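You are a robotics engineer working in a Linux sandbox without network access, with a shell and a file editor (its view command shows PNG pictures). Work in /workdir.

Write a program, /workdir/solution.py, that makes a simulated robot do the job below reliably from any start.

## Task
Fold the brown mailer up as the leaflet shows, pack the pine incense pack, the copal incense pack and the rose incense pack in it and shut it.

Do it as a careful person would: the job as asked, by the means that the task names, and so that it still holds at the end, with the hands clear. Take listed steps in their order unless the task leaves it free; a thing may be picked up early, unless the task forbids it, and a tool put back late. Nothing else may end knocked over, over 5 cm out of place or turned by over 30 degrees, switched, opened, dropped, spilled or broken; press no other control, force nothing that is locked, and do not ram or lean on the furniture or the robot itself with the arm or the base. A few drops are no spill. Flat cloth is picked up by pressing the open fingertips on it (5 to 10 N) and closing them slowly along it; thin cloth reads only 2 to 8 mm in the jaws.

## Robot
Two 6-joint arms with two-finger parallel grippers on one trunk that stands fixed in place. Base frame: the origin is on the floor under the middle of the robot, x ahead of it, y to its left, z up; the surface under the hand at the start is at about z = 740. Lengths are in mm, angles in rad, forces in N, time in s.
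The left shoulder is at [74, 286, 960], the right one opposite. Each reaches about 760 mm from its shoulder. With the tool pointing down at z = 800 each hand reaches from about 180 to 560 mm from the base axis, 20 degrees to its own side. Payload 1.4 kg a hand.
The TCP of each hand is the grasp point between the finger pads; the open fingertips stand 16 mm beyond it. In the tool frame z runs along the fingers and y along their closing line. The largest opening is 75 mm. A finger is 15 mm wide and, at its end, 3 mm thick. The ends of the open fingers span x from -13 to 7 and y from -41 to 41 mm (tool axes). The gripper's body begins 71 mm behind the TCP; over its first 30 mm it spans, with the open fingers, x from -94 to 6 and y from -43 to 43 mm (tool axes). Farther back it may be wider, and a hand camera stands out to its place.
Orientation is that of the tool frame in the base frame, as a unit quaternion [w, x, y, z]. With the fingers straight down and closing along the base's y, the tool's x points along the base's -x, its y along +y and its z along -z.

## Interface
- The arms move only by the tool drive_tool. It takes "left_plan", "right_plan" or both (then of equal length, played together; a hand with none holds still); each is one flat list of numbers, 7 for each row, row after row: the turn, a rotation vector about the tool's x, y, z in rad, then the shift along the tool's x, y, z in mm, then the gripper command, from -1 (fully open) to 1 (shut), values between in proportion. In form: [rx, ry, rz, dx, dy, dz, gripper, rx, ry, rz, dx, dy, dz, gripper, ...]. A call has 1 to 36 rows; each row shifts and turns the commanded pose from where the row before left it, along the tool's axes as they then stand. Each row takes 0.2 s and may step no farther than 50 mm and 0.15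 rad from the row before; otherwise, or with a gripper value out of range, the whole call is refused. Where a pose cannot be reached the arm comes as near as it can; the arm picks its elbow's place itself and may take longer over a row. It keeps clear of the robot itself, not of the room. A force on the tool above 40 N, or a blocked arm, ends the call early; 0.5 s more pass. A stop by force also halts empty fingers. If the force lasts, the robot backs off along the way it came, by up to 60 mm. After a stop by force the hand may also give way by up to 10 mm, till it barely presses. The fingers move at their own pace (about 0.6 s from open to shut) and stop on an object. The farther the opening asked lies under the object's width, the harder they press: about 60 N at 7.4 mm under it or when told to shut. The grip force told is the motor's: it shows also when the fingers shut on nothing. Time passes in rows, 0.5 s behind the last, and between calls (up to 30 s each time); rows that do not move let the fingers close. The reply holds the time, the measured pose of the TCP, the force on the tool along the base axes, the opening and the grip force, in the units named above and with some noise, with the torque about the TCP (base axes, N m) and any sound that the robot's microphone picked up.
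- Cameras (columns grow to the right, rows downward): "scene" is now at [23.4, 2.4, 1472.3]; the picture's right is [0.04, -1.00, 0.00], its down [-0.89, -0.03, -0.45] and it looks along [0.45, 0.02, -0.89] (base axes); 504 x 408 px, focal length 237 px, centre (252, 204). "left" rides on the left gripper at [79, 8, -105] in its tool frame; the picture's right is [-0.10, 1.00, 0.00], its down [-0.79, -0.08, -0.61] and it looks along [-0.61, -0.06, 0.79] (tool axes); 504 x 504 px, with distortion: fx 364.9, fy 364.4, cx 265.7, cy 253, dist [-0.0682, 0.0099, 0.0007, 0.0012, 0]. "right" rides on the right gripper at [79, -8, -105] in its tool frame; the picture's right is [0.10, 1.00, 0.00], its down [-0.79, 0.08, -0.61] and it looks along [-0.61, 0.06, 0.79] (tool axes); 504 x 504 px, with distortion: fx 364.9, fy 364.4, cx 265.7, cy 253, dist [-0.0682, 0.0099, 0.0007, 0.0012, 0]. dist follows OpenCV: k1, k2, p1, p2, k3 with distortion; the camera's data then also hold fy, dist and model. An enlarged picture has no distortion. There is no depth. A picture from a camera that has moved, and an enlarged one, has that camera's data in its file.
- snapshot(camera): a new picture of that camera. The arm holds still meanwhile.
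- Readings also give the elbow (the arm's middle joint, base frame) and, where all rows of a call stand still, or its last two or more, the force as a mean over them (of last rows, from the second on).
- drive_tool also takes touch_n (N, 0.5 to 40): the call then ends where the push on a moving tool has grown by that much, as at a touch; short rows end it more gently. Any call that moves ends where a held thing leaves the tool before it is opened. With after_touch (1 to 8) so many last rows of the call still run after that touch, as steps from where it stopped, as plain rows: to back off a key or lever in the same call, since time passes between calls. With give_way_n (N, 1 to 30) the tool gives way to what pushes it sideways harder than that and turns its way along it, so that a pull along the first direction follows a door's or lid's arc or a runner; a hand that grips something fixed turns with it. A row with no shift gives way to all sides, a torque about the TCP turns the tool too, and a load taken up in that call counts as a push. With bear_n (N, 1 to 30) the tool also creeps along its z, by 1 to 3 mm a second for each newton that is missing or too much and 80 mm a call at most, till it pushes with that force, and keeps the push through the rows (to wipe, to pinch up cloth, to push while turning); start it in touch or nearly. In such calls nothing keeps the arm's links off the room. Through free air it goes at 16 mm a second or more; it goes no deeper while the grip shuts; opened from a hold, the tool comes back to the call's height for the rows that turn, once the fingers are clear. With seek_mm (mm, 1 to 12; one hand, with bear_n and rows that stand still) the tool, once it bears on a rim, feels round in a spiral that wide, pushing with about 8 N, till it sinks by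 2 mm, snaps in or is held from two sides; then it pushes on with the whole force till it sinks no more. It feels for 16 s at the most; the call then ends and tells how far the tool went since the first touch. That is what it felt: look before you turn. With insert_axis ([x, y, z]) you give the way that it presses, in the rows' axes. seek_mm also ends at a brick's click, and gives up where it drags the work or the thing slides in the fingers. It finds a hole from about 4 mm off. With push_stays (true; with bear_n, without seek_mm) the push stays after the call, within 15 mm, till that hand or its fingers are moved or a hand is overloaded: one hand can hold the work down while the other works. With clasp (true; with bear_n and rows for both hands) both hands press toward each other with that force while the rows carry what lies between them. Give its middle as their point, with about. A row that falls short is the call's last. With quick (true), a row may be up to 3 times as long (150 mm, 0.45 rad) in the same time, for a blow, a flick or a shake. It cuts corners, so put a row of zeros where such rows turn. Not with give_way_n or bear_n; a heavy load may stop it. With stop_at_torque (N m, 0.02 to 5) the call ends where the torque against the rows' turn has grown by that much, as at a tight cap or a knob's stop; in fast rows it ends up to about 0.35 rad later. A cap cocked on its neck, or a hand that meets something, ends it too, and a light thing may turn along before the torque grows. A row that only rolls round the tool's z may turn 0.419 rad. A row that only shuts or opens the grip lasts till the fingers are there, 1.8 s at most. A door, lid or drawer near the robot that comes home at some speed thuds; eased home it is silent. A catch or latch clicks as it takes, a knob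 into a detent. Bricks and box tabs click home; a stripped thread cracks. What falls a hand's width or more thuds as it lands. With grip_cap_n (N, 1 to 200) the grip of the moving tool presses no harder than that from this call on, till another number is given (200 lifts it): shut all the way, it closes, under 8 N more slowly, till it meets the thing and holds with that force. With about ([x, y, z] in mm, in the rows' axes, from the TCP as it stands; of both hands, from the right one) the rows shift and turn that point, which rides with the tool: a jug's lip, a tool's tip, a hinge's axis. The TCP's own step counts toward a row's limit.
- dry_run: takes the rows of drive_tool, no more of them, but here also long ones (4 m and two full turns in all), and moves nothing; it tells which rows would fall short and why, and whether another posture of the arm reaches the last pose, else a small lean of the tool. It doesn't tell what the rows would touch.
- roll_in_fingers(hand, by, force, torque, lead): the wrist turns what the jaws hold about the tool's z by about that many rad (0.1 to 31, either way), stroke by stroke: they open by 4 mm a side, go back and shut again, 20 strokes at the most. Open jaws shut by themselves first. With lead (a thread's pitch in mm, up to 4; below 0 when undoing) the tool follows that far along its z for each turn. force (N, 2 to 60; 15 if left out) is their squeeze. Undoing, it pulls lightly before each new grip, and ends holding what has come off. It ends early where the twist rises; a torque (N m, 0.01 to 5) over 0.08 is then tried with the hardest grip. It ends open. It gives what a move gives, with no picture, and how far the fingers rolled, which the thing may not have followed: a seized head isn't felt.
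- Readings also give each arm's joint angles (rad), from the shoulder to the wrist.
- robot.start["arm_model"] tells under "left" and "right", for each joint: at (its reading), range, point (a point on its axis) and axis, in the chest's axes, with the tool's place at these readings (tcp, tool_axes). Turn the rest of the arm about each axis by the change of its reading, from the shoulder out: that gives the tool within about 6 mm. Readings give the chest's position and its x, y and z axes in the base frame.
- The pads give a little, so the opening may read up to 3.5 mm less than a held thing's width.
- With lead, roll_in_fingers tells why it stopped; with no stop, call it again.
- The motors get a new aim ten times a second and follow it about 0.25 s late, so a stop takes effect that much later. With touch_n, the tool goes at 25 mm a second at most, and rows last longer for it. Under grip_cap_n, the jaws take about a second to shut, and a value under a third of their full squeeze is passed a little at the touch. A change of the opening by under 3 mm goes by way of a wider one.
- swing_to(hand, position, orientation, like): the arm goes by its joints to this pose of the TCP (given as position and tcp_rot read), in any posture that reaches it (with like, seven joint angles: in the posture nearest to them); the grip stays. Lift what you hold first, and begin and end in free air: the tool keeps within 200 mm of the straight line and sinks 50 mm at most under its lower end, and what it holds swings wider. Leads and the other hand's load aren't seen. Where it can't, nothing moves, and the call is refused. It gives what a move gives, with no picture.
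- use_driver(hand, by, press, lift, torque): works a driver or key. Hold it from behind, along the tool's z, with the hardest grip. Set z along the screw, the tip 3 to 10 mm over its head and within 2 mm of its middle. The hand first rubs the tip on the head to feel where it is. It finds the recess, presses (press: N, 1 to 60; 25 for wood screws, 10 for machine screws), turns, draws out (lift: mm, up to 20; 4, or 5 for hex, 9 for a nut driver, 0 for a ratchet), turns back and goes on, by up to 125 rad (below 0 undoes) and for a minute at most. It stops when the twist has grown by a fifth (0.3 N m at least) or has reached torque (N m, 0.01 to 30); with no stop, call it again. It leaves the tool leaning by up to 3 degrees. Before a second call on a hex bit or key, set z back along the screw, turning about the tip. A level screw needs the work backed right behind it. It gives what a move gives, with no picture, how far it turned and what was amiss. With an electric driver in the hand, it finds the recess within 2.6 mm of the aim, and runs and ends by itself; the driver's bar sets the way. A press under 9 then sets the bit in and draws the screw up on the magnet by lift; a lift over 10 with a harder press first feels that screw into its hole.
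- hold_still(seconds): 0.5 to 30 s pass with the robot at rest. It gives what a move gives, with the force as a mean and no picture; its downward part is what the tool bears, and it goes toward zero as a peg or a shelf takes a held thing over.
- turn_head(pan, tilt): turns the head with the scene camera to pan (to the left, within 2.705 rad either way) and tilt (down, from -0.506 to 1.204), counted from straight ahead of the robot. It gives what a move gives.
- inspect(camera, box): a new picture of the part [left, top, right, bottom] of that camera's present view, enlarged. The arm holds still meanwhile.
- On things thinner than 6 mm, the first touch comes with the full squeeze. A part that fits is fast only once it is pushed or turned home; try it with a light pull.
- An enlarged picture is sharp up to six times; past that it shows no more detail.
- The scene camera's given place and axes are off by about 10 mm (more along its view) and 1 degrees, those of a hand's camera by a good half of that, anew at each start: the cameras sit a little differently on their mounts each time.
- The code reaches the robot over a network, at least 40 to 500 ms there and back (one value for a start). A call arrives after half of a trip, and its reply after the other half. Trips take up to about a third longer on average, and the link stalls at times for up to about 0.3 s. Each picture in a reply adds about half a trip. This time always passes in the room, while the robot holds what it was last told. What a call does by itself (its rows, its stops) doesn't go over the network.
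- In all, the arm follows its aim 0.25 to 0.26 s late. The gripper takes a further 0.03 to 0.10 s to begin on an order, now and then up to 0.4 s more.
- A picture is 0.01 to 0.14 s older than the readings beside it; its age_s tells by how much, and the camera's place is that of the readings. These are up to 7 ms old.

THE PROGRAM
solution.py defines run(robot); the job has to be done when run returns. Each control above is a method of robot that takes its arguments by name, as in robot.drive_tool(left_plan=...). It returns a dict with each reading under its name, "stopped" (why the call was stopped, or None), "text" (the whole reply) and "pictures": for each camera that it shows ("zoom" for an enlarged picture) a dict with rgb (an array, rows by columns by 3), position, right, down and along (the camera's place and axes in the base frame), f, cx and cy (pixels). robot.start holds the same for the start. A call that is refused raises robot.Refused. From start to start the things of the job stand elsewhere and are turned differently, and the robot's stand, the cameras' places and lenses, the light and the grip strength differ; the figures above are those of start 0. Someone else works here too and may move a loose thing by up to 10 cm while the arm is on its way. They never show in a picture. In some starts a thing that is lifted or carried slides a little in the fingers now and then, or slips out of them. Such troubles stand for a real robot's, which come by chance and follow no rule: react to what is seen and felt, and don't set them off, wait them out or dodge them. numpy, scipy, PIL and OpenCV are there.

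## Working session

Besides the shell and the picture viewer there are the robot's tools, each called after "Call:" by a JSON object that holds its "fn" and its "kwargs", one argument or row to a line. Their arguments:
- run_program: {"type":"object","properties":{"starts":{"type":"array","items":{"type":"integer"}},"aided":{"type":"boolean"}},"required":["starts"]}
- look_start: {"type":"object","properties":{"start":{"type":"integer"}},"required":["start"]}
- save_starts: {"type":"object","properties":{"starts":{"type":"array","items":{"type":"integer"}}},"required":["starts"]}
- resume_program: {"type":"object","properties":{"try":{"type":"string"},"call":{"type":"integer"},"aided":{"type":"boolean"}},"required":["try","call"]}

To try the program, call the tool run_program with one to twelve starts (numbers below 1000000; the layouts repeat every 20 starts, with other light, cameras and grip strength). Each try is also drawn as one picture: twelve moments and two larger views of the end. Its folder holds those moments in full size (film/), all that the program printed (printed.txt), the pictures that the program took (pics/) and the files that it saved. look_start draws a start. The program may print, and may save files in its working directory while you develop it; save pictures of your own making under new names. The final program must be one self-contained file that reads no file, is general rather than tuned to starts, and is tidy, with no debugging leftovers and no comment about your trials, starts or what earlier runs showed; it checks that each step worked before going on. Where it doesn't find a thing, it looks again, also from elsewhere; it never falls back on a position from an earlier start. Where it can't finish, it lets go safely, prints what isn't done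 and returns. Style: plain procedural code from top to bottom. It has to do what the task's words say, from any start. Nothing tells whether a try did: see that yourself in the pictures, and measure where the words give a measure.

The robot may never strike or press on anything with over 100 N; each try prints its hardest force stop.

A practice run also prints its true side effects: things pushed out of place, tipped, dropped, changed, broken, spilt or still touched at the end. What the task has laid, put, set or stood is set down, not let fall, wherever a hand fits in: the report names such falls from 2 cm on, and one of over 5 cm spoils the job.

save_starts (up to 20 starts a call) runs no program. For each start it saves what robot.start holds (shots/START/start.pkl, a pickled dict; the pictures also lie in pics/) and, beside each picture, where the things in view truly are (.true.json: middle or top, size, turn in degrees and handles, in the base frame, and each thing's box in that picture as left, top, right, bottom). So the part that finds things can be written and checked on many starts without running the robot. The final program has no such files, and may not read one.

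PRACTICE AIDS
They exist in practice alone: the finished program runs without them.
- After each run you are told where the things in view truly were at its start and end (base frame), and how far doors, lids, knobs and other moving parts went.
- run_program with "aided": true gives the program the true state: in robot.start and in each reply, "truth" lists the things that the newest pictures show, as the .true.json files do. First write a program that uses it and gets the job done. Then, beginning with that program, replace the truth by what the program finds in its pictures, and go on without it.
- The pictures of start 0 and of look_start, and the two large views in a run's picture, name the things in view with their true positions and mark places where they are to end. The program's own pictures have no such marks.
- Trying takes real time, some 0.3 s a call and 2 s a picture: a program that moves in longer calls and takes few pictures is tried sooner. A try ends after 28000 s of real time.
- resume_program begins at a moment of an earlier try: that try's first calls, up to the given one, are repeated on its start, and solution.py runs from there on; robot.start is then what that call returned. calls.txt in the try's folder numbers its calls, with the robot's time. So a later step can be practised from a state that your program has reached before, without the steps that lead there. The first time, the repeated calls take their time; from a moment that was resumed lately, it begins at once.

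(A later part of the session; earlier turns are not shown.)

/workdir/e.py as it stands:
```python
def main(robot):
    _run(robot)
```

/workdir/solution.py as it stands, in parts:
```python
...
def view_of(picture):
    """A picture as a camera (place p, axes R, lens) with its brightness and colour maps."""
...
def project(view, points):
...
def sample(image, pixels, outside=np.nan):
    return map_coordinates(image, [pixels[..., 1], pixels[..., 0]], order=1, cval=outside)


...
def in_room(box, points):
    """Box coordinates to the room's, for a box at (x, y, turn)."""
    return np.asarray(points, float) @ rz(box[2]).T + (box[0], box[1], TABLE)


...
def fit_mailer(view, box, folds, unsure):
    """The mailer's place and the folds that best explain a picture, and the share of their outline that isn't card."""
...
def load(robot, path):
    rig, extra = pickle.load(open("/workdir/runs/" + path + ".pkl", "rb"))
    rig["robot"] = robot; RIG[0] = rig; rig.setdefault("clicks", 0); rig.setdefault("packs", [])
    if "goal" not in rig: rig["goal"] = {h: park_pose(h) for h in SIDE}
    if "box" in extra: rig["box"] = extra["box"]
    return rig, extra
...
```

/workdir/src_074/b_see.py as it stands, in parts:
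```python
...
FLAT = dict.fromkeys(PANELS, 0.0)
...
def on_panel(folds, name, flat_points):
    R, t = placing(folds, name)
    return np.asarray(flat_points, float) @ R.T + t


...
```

View /workdir/tmp_kp.png

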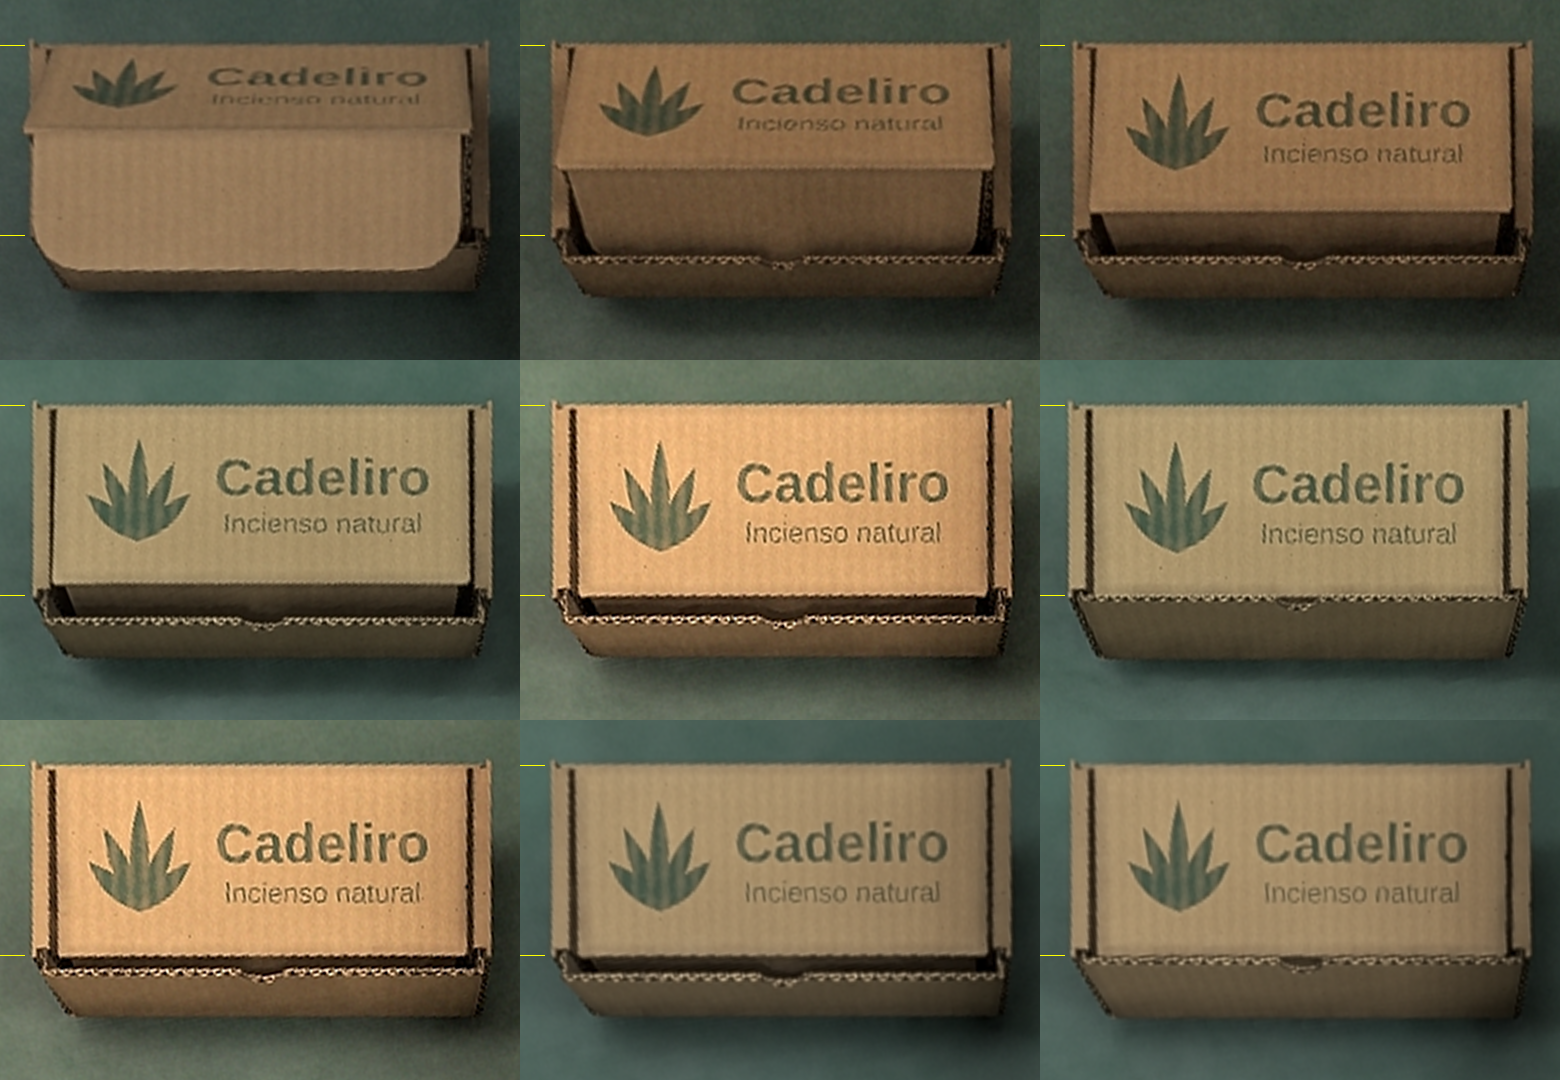

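```bash
cd /workdir && for s in 105 100 109; do echo "--- $s"; sed -n '/== folding the tuck/,/== front/p' runs/074_start$s/debug.txt | sed -E 's/ (L|R)(fe|be|i|o|t)=[0-9.]+//g' | cut -c1-170; done; grep -n "press\|roll miss" runs/074_start108/debug.txt | cut -c1-220
```

```text
--- 105
== folding the tuck flap 988s call 460
   tuck 1.9 B=83.3 Lw=94.4 LID=1.2 TUCK=-1.6 | 381 -2 741 yaw -94 tilt 0
   tuck [ 3.5 -0.3  5. ] 2.1 B=83.3 Lw=94.4 LID=9.3 TUCK=15.6 | 377 -2 743 yaw -97 tilt 1
   tuck [ 8.7  2.6 -1.1] 2.1 B=86.1 F=87.3 Lw=94.4 LID=13.2 TUCK=49.7 | 372 -3 743 yaw -104 tilt 2
   tuck [ 17.    5.9 -10.6] 2.5 B=90.9 F=87.2 Lw=94.4 LID=23.3 TUCK=75.6 | 383 -1 751 yaw -109 tilt 5
   locate [-4.1 -2.  -7.4] {'tuck': 46, 'back': 92, 'lid': 5} missed 0.003
   true Rw=93.4 | 378 -4 741 yaw -102 tilt 0 | mine [369.1  -4.5 -11.5]
== lowering the lid 1019s call 473
   cradle (8, 66) [ 5.1 -0.8  5.6] 65.5 B=90.7 F=86.9 Lw=94.4 LID=14.9 Rw=93.4 TUCK=43.3 | 378 -4 741 yaw -102 tilt 0
   cradle (14, 82) [ 4.2 -0.4 11. ] 65.4 B=90.8 F=86.9 Lw=96.4 LID=21.5 Rw=93.4 TUCK=54.9 | 378 -4 741 yaw -102 tilt 0
   cradle (17, 98) [-3.1 -0.6 10.8] 65.5 B=90.8 F=86.8 Lw=110.5 LID=25.7 Rw=93.4 TUCK=70.9 | 378 -4 741 yaw -102 tilt 0
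   cradle (20, 116) [-9.9 -1.8  7.1] 47.9 B=90.7 F=86.7 Lw=109.1 LID=32.5 Rw=93.4 TUCK=84.0 | 383 -6 741 yaw -102 tilt 0
   cradle (27, 119) [-14.6  -2.5  -1.7] 48.3 B=90.7 F=86.6 Lw=113.5 LID=44.3 Rw=93.4 TUCK=84.7 | 384 -7 741 yaw -102 tilt 0
   cradle (36, 120) [-16.4  -3.2  -6.4] 48.3 B=90.8 F=86.6 Lw=94.4 LID=57.8 Rw=93.4 TUCK=77.3 | 386 -7 741 yaw -102 tilt 0
   cradle (45, 120) [-14.1  -3.9  -8.2] 49.2 B=90.9 F=86.4 Lw=94.3 LID=65.9 Rw=92.4 TUCK=75.2 | 387 -7 741 yaw -102 tilt 0
   cradle (53, 119) [-12.6  -4.   -7.5] 49.4 B=90.9 F=86.4 Lw=94.3 LID=70.3 Rw=89.6 TUCK=73.7 | 387 -7 741 yaw -102 tilt 0
   cradle (60, 116) [-11.1  -4.1 -11.4] 45.8 B=91.1 F=86.3 Lw=94.3 LID=78.2 Rw=89.0 TUCK=61.6 | 390 -9 741 yaw -102 tilt 0
   lid 63 [-10.1  -4.4  -7.6] B=91.1 F=86.2 Lw=94.3 LID=76.2 Rw=89.0 TUCK=45.3 | 390 -9 741 yaw -102 tilt 0
   lid 70 [-0.5 -3.4 -4. ] B=91.1 F=86.1 Lw=94.3 LID=75.9 Rw=89.0 TUCK=44.9 | 391 -9 741 yaw -102 tilt 0
   lid 84 [ 2.9 -3.6 -2.3] B=91.1 F=86.1 Lw=94.1 LID=84.1 Rw=89.1 TUCK=40.4 | 391 -9 741 yaw -102 tilt 0
   lid 90 [ 3.5 -3.5 -0. ] B=91.1 F=85.3 Lw=93.7 LID=85.9 TUCK=24.5 | 391 -9 741 yaw -102 tilt 0
      live F=85.3 Lw=93.7 LID=51.8 Rw=89.1 TUCK=36.7 | 390 -9 741 yaw -102 tilt 0
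   locate [11.5 -4.4  0.1] {'back': 90, 'lid': 87} missed 0.007
   true Rw=89.1 | 390 -9 741 yaw -102 tilt 0 | mine [380.6  -8.9 -11.4]
== front 1058s call 493
--- 100
== folding the tuck flap 830s call 460
   tuck 2.0 B=82.0 Lw=85.1 LID=1.4 Rw=91.4 | 387 -3 742 yaw -95 tilt 0
   tuck [ 1.2 -1.8 -0.4] 2.0 B=81.8 F=87.5 Lw=85.1 LID=8.8 Rw=91.4 TUCK=18.0 | 385 -5 744 yaw -96 tilt 1
   tuck [ 4.8  1.1 -4.1] 2.0 B=83.3 F=87.4 Lw=85.1 LID=12.2 Rw=91.3 TUCK=54.5 | 379 -4 743 yaw -103 tilt 2
   tuck [  8.3   4.8 -13.5] 2.6 B=88.1 F=87.2 Lw=85.1 LID=14.7 Rw=91.3 TUCK=88.2 | 387 0 750 yaw -105 tilt 4
   locate [-5.2 -0.5 -5.8] {'tuck': 44, 'back': 90, 'lid': 0} missed 0.000
   true Rw=91.3 | 382 -4 741 yaw -101 tilt 0 | mine [377.7  -3.9 -10.1]
== lowering the lid 857s call 473
   cradle (8, 66) [9.2 0.1 6. ] 65.8 B=88.1 F=86.9 Lw=85.1 LID=9.8 Rw=91.3 TUCK=59.5 | 382 -4 742 yaw -101 tilt 0
   cradle (14, 82) [5.9 0.2 8. ] 65.8 B=90.4 F=86.0 Lw=97.2 LID=13.4 Rw=91.3 TUCK=73.8 | 382 -4 741 yaw -101 tilt 0
   cradle (17, 98) [ 1.5 -0.4  7.1] 66.1 B=90.6 F=85.3 Lw=108.9 LID=17.5 Rw=91.3 TUCK=88.5 | 382 -4 741 yaw -101 tilt 0
   cradle (20, 116) [-2.8  0.4  7.4] 48.4 B=90.7 F=83.9 Lw=109.5 LID=18.8 Rw=91.3 TUCK=105.9 | 382 -4 741 yaw -101 tilt 0
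   cradle (27, 119) [-3.1 -0.   2. ] 48.1 B=91.1 F=83.6 Lw=111.2 LID=25.0 Rw=91.3 TUCK=114.7 | 382 -4 741 yaw -101 tilt 0
   cradle (36, 120) [-2.9 -0.1  2.9] 47.0 B=91.1 F=83.5 Lw=91.1 LID=33.7 Rw=91.3 TUCK=117.4 | 381 -4 741 yaw -101 tilt 0
   cradle (45, 120) [-3.3 -1.3 -0.5] 49.0 B=91.1 F=83.4 Lw=91.1 LID=44.7 Rw=91.3 TUCK=117.3 | 381 -4 741 yaw -101 tilt 0
   cradle (53, 119) [-7.9 -0.6 -0.7] 48.7 B=91.1 F=83.2 Lw=91.1 LID=54.7 Rw=91.3 TUCK=111.3 | 381 -4 741 yaw -101 tilt 0
   cradle (60, 116) [-7.7 -1.8 -4.4] 46.1 B=91.1 F=80.5 Lw=91.0 LID=66.3 Rw=90.6 TUCK=103.0 | 382 -4 741 yaw -101 tilt 0
   lid 63 [-7.7 -1.7 -4.4] B=91.1 F=80.4 Lw=91.0 LID=67.6 Rw=90.2 TUCK=100.4 | 381 -4 741 yaw -101 tilt 0
   lid 70 [ 2.  -1.3 -1.1] B=90.9 F=80.2 Lw=91.0 LID=65.6 Rw=90.2 TUCK=100.5 | 382 -4 741 yaw -101 tilt 0
   lid 84 [ 3.  -1.8 -4.3] B=90.9 F=80.2 Lw=89.4 LID=85.2 Rw=89.1 TUCK=92.5 | 382 -4 741 yaw -101 tilt 0
   lid 90 [ 3.6 -1.2 -5.2] B=90.9 F=80.2 Lw=88.9 LID=92.0 TUCK=87.3 | 382 -4 741 yaw -101 tilt 0
      live B=90.9 F=80.2 Lw=89.0 LID=92.0 TUCK=87.3 | 382 -4 741 yaw -101 tilt 0
   locate [-0.9  0.9 -0.2] {'back': 89, 'lid': 88} missed 0.000
   true | 382 -4 741 yaw -101 tilt 0 | mine [376.8  -3.  -10.3]
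== front 896s call 497
--- 109
== folding the tuck flap 835s call 464
   tuck 2.1 B=81.7 F=87.2 Lw=92.1 LID=2.7 Rw=90.7 | 381 6 742 yaw -92 tilt 0
   tuck [ 1.7 -0.6 -1.1] 2.1 B=81.6 F=87.1 Lw=92.1 LID=7.4 Rw=90.7 TUCK=19.9 | 376 6 744 yaw -95 tilt 1
   tuck [ 6.   0.6 -6.4] 2.1 B=81.7 F=87.1 Lw=92.1 LID=12.0 Rw=90.7 TUCK=54.3 | 375 9 744 yaw -101 tilt 3
   tuck [  7.7   2.5 -15.6] 2.9 B=87.3 F=87.0 Lw=92.1 LID=15.0 Rw=90.7 TUCK=88.2 | 385 17 752 yaw -105 tilt 5
   locate [-7.9  5.7 -6.9] {'tuck': 44, 'back': 89, 'lid': -1} missed 0.000
   true Lw=92.1 Rw=90.7 | 377 11 741 yaw -99 tilt 0 | mine [375.7   1.1 -10.7]
== lowering the lid 861s call 477
   cradle (8, 66) [ 7.6 -1.4  3.8] 65.9 B=87.4 F=86.9 Lw=92.0 LID=10.7 Rw=90.7 TUCK=62.9 | 377 11 741 yaw -99 tilt 0
   cradle (14, 82) [ 2.9 -0.9  7.1] 65.9 B=91.1 F=86.8 Lw=92.0 LID=13.7 Rw=90.7 TUCK=74.4 | 377 11 741 yaw -99 tilt 0
   cradle (17, 98) [-0.9  0.2  6.4] 65.9 B=91.1 F=86.7 Lw=92.0 LID=17.7 Rw=101.2 TUCK=89.3 | 377 11 741 yaw -99 tilt 0
   cradle (20, 116) [-5.9  0.3  4.3] 48.3 B=91.1 F=86.7 Lw=92.0 LID=21.3 Rw=102.2 TUCK=107.1 | 377 11 741 yaw -99 tilt 0
   cradle (27, 119) [-6.2  1.  -2.4] 48.3 B=91.1 F=86.6 Lw=92.0 LID=30.2 Rw=104.6 TUCK=114.6 | 377 11 741 yaw -99 tilt 0
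   cradle (36, 120) [-9.7  2.4 -5.5] 48.3 B=91.1 F=86.6 Lw=92.0 LID=47.5 Rw=90.8 TUCK=106.8 | 379 11 741 yaw -99 tilt 0
   cradle (45, 120) [-8.1  2.6 -2.7] 50.0 B=91.1 F=86.0 Lw=92.0 LID=52.6 Rw=90.7 TUCK=106.9 | 379 11 742 yaw -99 tilt 0
   cradle (53, 119) [-10.4   3.4  -9. ] 46.9 B=91.1 F=83.4 Lw=92.0 LID=68.5 Rw=90.3 TUCK=102.2 | 379 11 741 yaw -99 tilt 0
   cradle (60, 116) [-7.   2.7 -9.6] 46.2 B=91.1 F=80.9 Lw=92.0 LID=72.0 Rw=88.9 TUCK=99.5 | 382 11 741 yaw -100 tilt 0
   lid 63 [-5.7  2.4 -6.9] B=91.1 F=80.9 Lw=92.0 LID=72.0 Rw=88.9 TUCK=99.5 | 382 11 741 yaw -100 tilt 0
   lid 70 [ 2.8  1.4 -4.7] B=91.0 F=80.9 Lw=92.0 LID=72.9 Rw=88.9 TUCK=99.1 | 381 11 741 yaw -100 tilt 0
   lid 84 [ 4.7  0.8 -5.8] B=91.0 F=80.9 Lw=92.0 LID=89.2 Rw=89.1 TUCK=89.8 | 381 11 741 yaw -100 tilt 0
   lid 90 [ 5.3 -0.2 -3.6] B=91.0 F=80.9 LID=91.9 Rw=89.2 TUCK=87.5 | 381 11 741 yaw -100 tilt 0
      live B=91.0 F=80.9 LID=91.9 Rw=89.2 TUCK=87.5 | 381 11 741 yaw -100 tilt 0
   locate [ 3.2  1.4 -0.6] {'back': 89, 'lid': 88} missed 0.001
   true | 381 11 741 yaw -100 tilt 0 | mine [378.8   2.5 -11.3]
== front 895s call 498
62:   roll miss [ 1.   0.9 -4.9] B=45.7 F=46.9 Lbe=89.6 Lfe=89.5 Li=145.3 Lo=90.1 Lt=25.1 | 379 53 741 yaw -89 tilt 0
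63:   press 20 [-27.2 111.6  11. ] [0.0, 0.7, 20.3] B=45.7 F=46.9 Lbe=89.4 Lfe=89.4 Li=120.5 Lo=90.0 Lt=59.1 | 380 53 741 yaw -89 tilt 0
64:   press 26 [-26.5 112.   10.2] [-3.1, 0.7, 26.4] B=45.7 F=46.9 Lbe=89.4 Lfe=89.4 Li=119.4 Lo=89.9 Lt=60.3 | 380 53 741 yaw -89 tilt 0
65:   press 31 [-26.2 112.    8.9] [-4.1, 0.6, 31.9] B=45.7 F=46.9 Lbe=89.2 Lfe=89.2 Li=111.5 Lo=89.7 Lt=68.6 | 380 53 741 yaw -89 tilt 0
```

```bash
cd /workdir && cat > lq.py <<'EOF'
import sys,pickle,numpy as np,cv2
from PIL import Image
import solution as S
from solution import *
S.DEBUG=lambda *a,**k:None
S.KEEP=lambda *a,**k:None
np.set_printoptions(precision=0,linewidth=250)
for a in sys.argv[1:]:
    run,k=a.split(':'); K=pickle.load(open(f'runs/{run}/kept.pkl','rb')); t,view,box,folds,unsure,T=K[int(k)]
    v=view_of({'rgb':view['rgb'],'position':view['p'],'right':view['R'][:,0],'down':view['R'][:,1],'along':view['R'][:,2],'f':view['f'][0],'cx':view['c'][0]+.5,'cy':view['c'][1]+.5}); v['hidden']=view['hidden']
    box,f2,missed=fit_mailer(v,box,folds,unsure)
    u,w=np.meshgrid(np.arange(10,-72,-1.0),np.r_[-85:-15,15:85],indexing='ij')
    L=sample(v['light'],project(v,in_room(box,np.stack([u,w,0*u+73],-1))))
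    rough=np.median(abs(L[:,2:]-L[:,:-2]),1)*1000; lev=np.percentile(L,70,axis=1)*100
    print(a,'\n rough',rough[44::1].astype(int),'\n lev',(lev-lev[:10].mean())[::2].astype(int))
EOF
python3 lq.py 074_start105:-3 074_start103:-2 074_start103:-1 074_start106:-2 074_start100:-2 074_start106:-1 074_start100:-1 074_start109:-2 074_start109:-1
```

```text
074_start105:-3 
 rough [ 9  9  9 10 11 10 10 11 10 10 12 11  9  9 10  9  9  9 10  9  9  9  9  8  9  8 10 11 11 10 17 32 26 21 13 11 11 11] 
 lev [ -2  -5  -5   2   6  10  11  11  11  11  11  11  11  10  10  10  11  10  10  10  10  11  11  10  10  10  10  10  11  11  10  10  11  11  11  11  13   8 -36 -50 -53]
074_start103:-2 
 rough [ 11  12  11  11  10  10  10  12  13  14  13  14  12  12  14  15  14  16  15  18  19  18  18  30  47  83 121 212 107  25  11  11  11  11   9  14  14  12] 
 lev [ -3  -3   0   3   3   4   4   4   4   4   0  -1 -11 -22 -20 -18 -18 -19 -19 -20 -20 -20 -20 -20 -21 -22 -25 -26 -29 -35 -41 -51 -64 -73 -44 -34 -44 -51 -53 -54 -59]
074_start103:-1 
 rough [ 12  13  16  14  12  12  13  13  12  14  13   9  13  14  16  16  18  17  18  19  16  21  23  40  63  89 101 206 109  23  11   9  11  11  10  11  11  11] 
 lev [  -2   -1    0    1    1    1    1   -2   -5   -2    0    0    1    2    2    2    2    2    2    2    0   -3   -7  -31  -43  -42  -46  -52  -58  -65  -74  -89 -102 -103  -53  -36  -47  -55  -57  -59  -63]
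074_start106:-2 
 rough [ 10  10   8   9   9   8   9  30  19  18  13  15  11  11  12  14  13  11  16  18  13  12  11  34  60 104 124 237 250  88  11   7   8   7   7   6   7   9] 
 lev [   2    0   -2   -1    0    1    0    0    0    0   -4   -1    0    0    1    2    2    2    2    2    2    2    2    0   -2   -5  -43  -65  -67  -74  -84  -94 -107 -113  -81  -27  -39  -66  -68  -70  -72]
074_start100:-2 
 rough [ 12  11  11  11  11  12  12  11  12  11   9   8  18 101  60  47  19  20  19  19  16  17  32  48 119 130 205 319 105  14   9   9  10  11  12  11  12  12] 
 lev [   2    1    0    0   -2    0    1    1    1    1    2    1   -5   -2    0    2    4    4    5    5    5    5    5    5    5    5    3    0   -3  -54  -89 -100 -111 -116  -50  -34  -48  -53  -54  -55  -59]
074_start106:-1 
 rough [ 10  10  10  11  12  12  12  12  10  11  11  10  11  29  88 167 242  93  12   9   9  10  10  10  10  10  10   9   9   8  10  12  12  11  10  11  10  12] 
 lev [  0   1   1   0  -2  -1   0   0   0   0   0   0  -3  -5  -2  -1   0   0   0   0   0   0   0   0   0   0  -2  -7 -10 -18 -35 -55 -57 -57 -57 -58 -58 -59 -61 -64 -67]
074_start100:-1 
 rough [ 12  11  11  12  12  13  13  12  12  11  10   9  21 104 103  65  21  20  20  41 111 131 172 312 126  22  12  11   9  12  10  10  10  11  11  11   8   9] 
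 lev [   1    2    0    0   -2   -1    0    1    1    1    2    1   -4   -3   -1    1    3    4    4    4    4    4    5    4    5    5    3    0   -3  -55 -108 -111  -62  -33  -44  -48  -49  -50  -51  -54  -59]
074_start109:-2 
 rough [ 10  10   9  10  10   9  10  10   9  10   9   9  14  59  46  35  13  14  16  14  16  61  69  83  82 172 185  75  12   6   7   7   5   5   6   6   7   7] 
 lev [   2    2    0    0   -2    0    1    1    1    1    2    1   -3   -3    0    1    5    5    6    6    6    6    6    6    6    6    4    1   -3  -46  -85 -102 -111  -59  -19  -30  -46  -47  -48  -51  -55]
074_start109:-1 
 rough [ 11  11  10   9  10  10  10   9   9   9   9   9  11  22  37  60  73 161 133  50   9   9   9   9   9   9  10  10   9   9   9   9   8   7   8   7   7   7] 
 lev [  2   0   0   0  -2  -1   1   2   1   1   2   2  -3  -3  -1   1   5   5   6   6   6   6   6   6   6   6   3  -1  -7 -25 -21 -30 -37 -38 -39 -39 -40 -41 -43 -46 -49]
```

```bash
cd /workdir && python3 - <<'EOF'
from ed import *
s=open('src/e_track.py').read()
s=s.rstrip('\n')+'''


def lid_in(view, box):
    """The folds of lid and front wall, by the shade past the lid's ridge and by the wall's corrugated rim.

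    None if the rim is hidden, as it is unless the tuck flap is behind it."""
    def along_edge(name, x, angles):
        flat = np.array([(x, v, 0) for v in (*range(-85, -15), *range(15, 85))], float)
        return np.array([sample(view["light"], project(view, in_room(box, on_panel(dict(FLAT, **{"back": 90, name: a}), name, flat))), 0)
                         for a in angles])

    rims = along_edge("front", -118.5, range(68, 94))
    rough = np.median(abs(rims[:, 2:] - rims[:, :-2]), 1)
    level = np.percentile(along_edge("lid", 210.6, range(48, 96)), 70, 1)
    if rough.max() > 6 * np.median(rough):
        return {"front": 69.0 + rough.argmax(), "lid": 50.0 + np.r_[level[:-3] - level[3:] > 0.14, True].argmax()}
'''
open('src/e_track.py','w').write(s)
EOF
./mk.sh e.py && cat > lq.py <<'EOF'
import sys,pickle,numpy as np,cv2
import solution as S
from solution import *
S.DEBUG=lambda *a,**k:None
S.KEEP=lambda *a,**k:None
for a in sys.argv[1:]:
    run,k=a.split(':'); K=pickle.load(open(f'runs/{run}/kept.pkl','rb')); t,view,box,folds,unsure,T=K[int(k)]
    v=view_of({'rgb':view['rgb'],'position':view['p'],'right':view['R'][:,0],'down':view['R'][:,1],'along':view['R'][:,2],'f':view['f'][0],'cx':view['c'][0]+.5,'cy':view['c'][1]+.5}); v['hidden']=view['hidden']
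    box,f2,missed=fit_mailer(v,box,folds,unsure)
    print(a,lid_in(v,box))
EOF
python3 lq.py 074_start105:-3 074_start103:-2 074_start103:-1 074_start106:-2 074_start100:-2 074_start106:-1 074_start100:-1 074_start109:-2 074_start109:-1; sed -n 110,125p src/b_see.py
```

```text
074_start105:-3 None
074_start103:-2 {'front': np.float64(82.0), 'lid': np.float64(64.0)}
074_start103:-1 {'front': np.float64(82.0), 'lid': np.float64(80.0)}
074_start106:-2 {'front': np.float64(81.0), 'lid': np.float64(86.0)}
074_start100:-2 {'front': np.float64(82.0), 'lid': np.float64(94.0)}
074_start106:-1 {'front': np.float64(91.0), 'lid': np.float64(95.0)}
074_start100:-1 {'front': np.float64(85.0), 'lid': np.float64(94.0)}
074_start109:-2 {'front': np.float64(83.0), 'lid': np.float64(94.0)}
074_start109:-1 {'front': np.float64(89.0), 'lid': np.float64(94.0)}
    R, t = placing(folds, name)
    return np.asarray(flat_points, float) @ R.T + t


def panel_directions(folds, name):
    """A panel's direction away from its crease, and the way that it moves as it is folded further."""
    R, _ = placing(folds, name)
    return R @ (*PANELS[name][2], 0), R[:, 2]


HALF_OUTLINE = np.array([
    (-118.5, 11), (-118.5, 110), (-116.5, 110), (-116, 128), (-101.5, 153), (-55, 153), (-51.5, 149.5),
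    (-49, 155), (-49, 184.4), (-44.8, 184.4), (-42, 260), (42, 260), (44.8, 184.4), (49, 184.4), (49, 155),
    (51.5, 149.5), (55, 153), (101.5, 153), (116, 128), (116.5, 110), (121.5, 110), (124.5, 117),
    (132.5, 133.5), (144.5, 149.5), (160, 164), (182, 164), (203.5, 102), (210.6, 102), (210.6, 97.5),
    (255, 97), (265, 94.3), (272.5, 87), (275.5, 77), (275.5, 0)])
```

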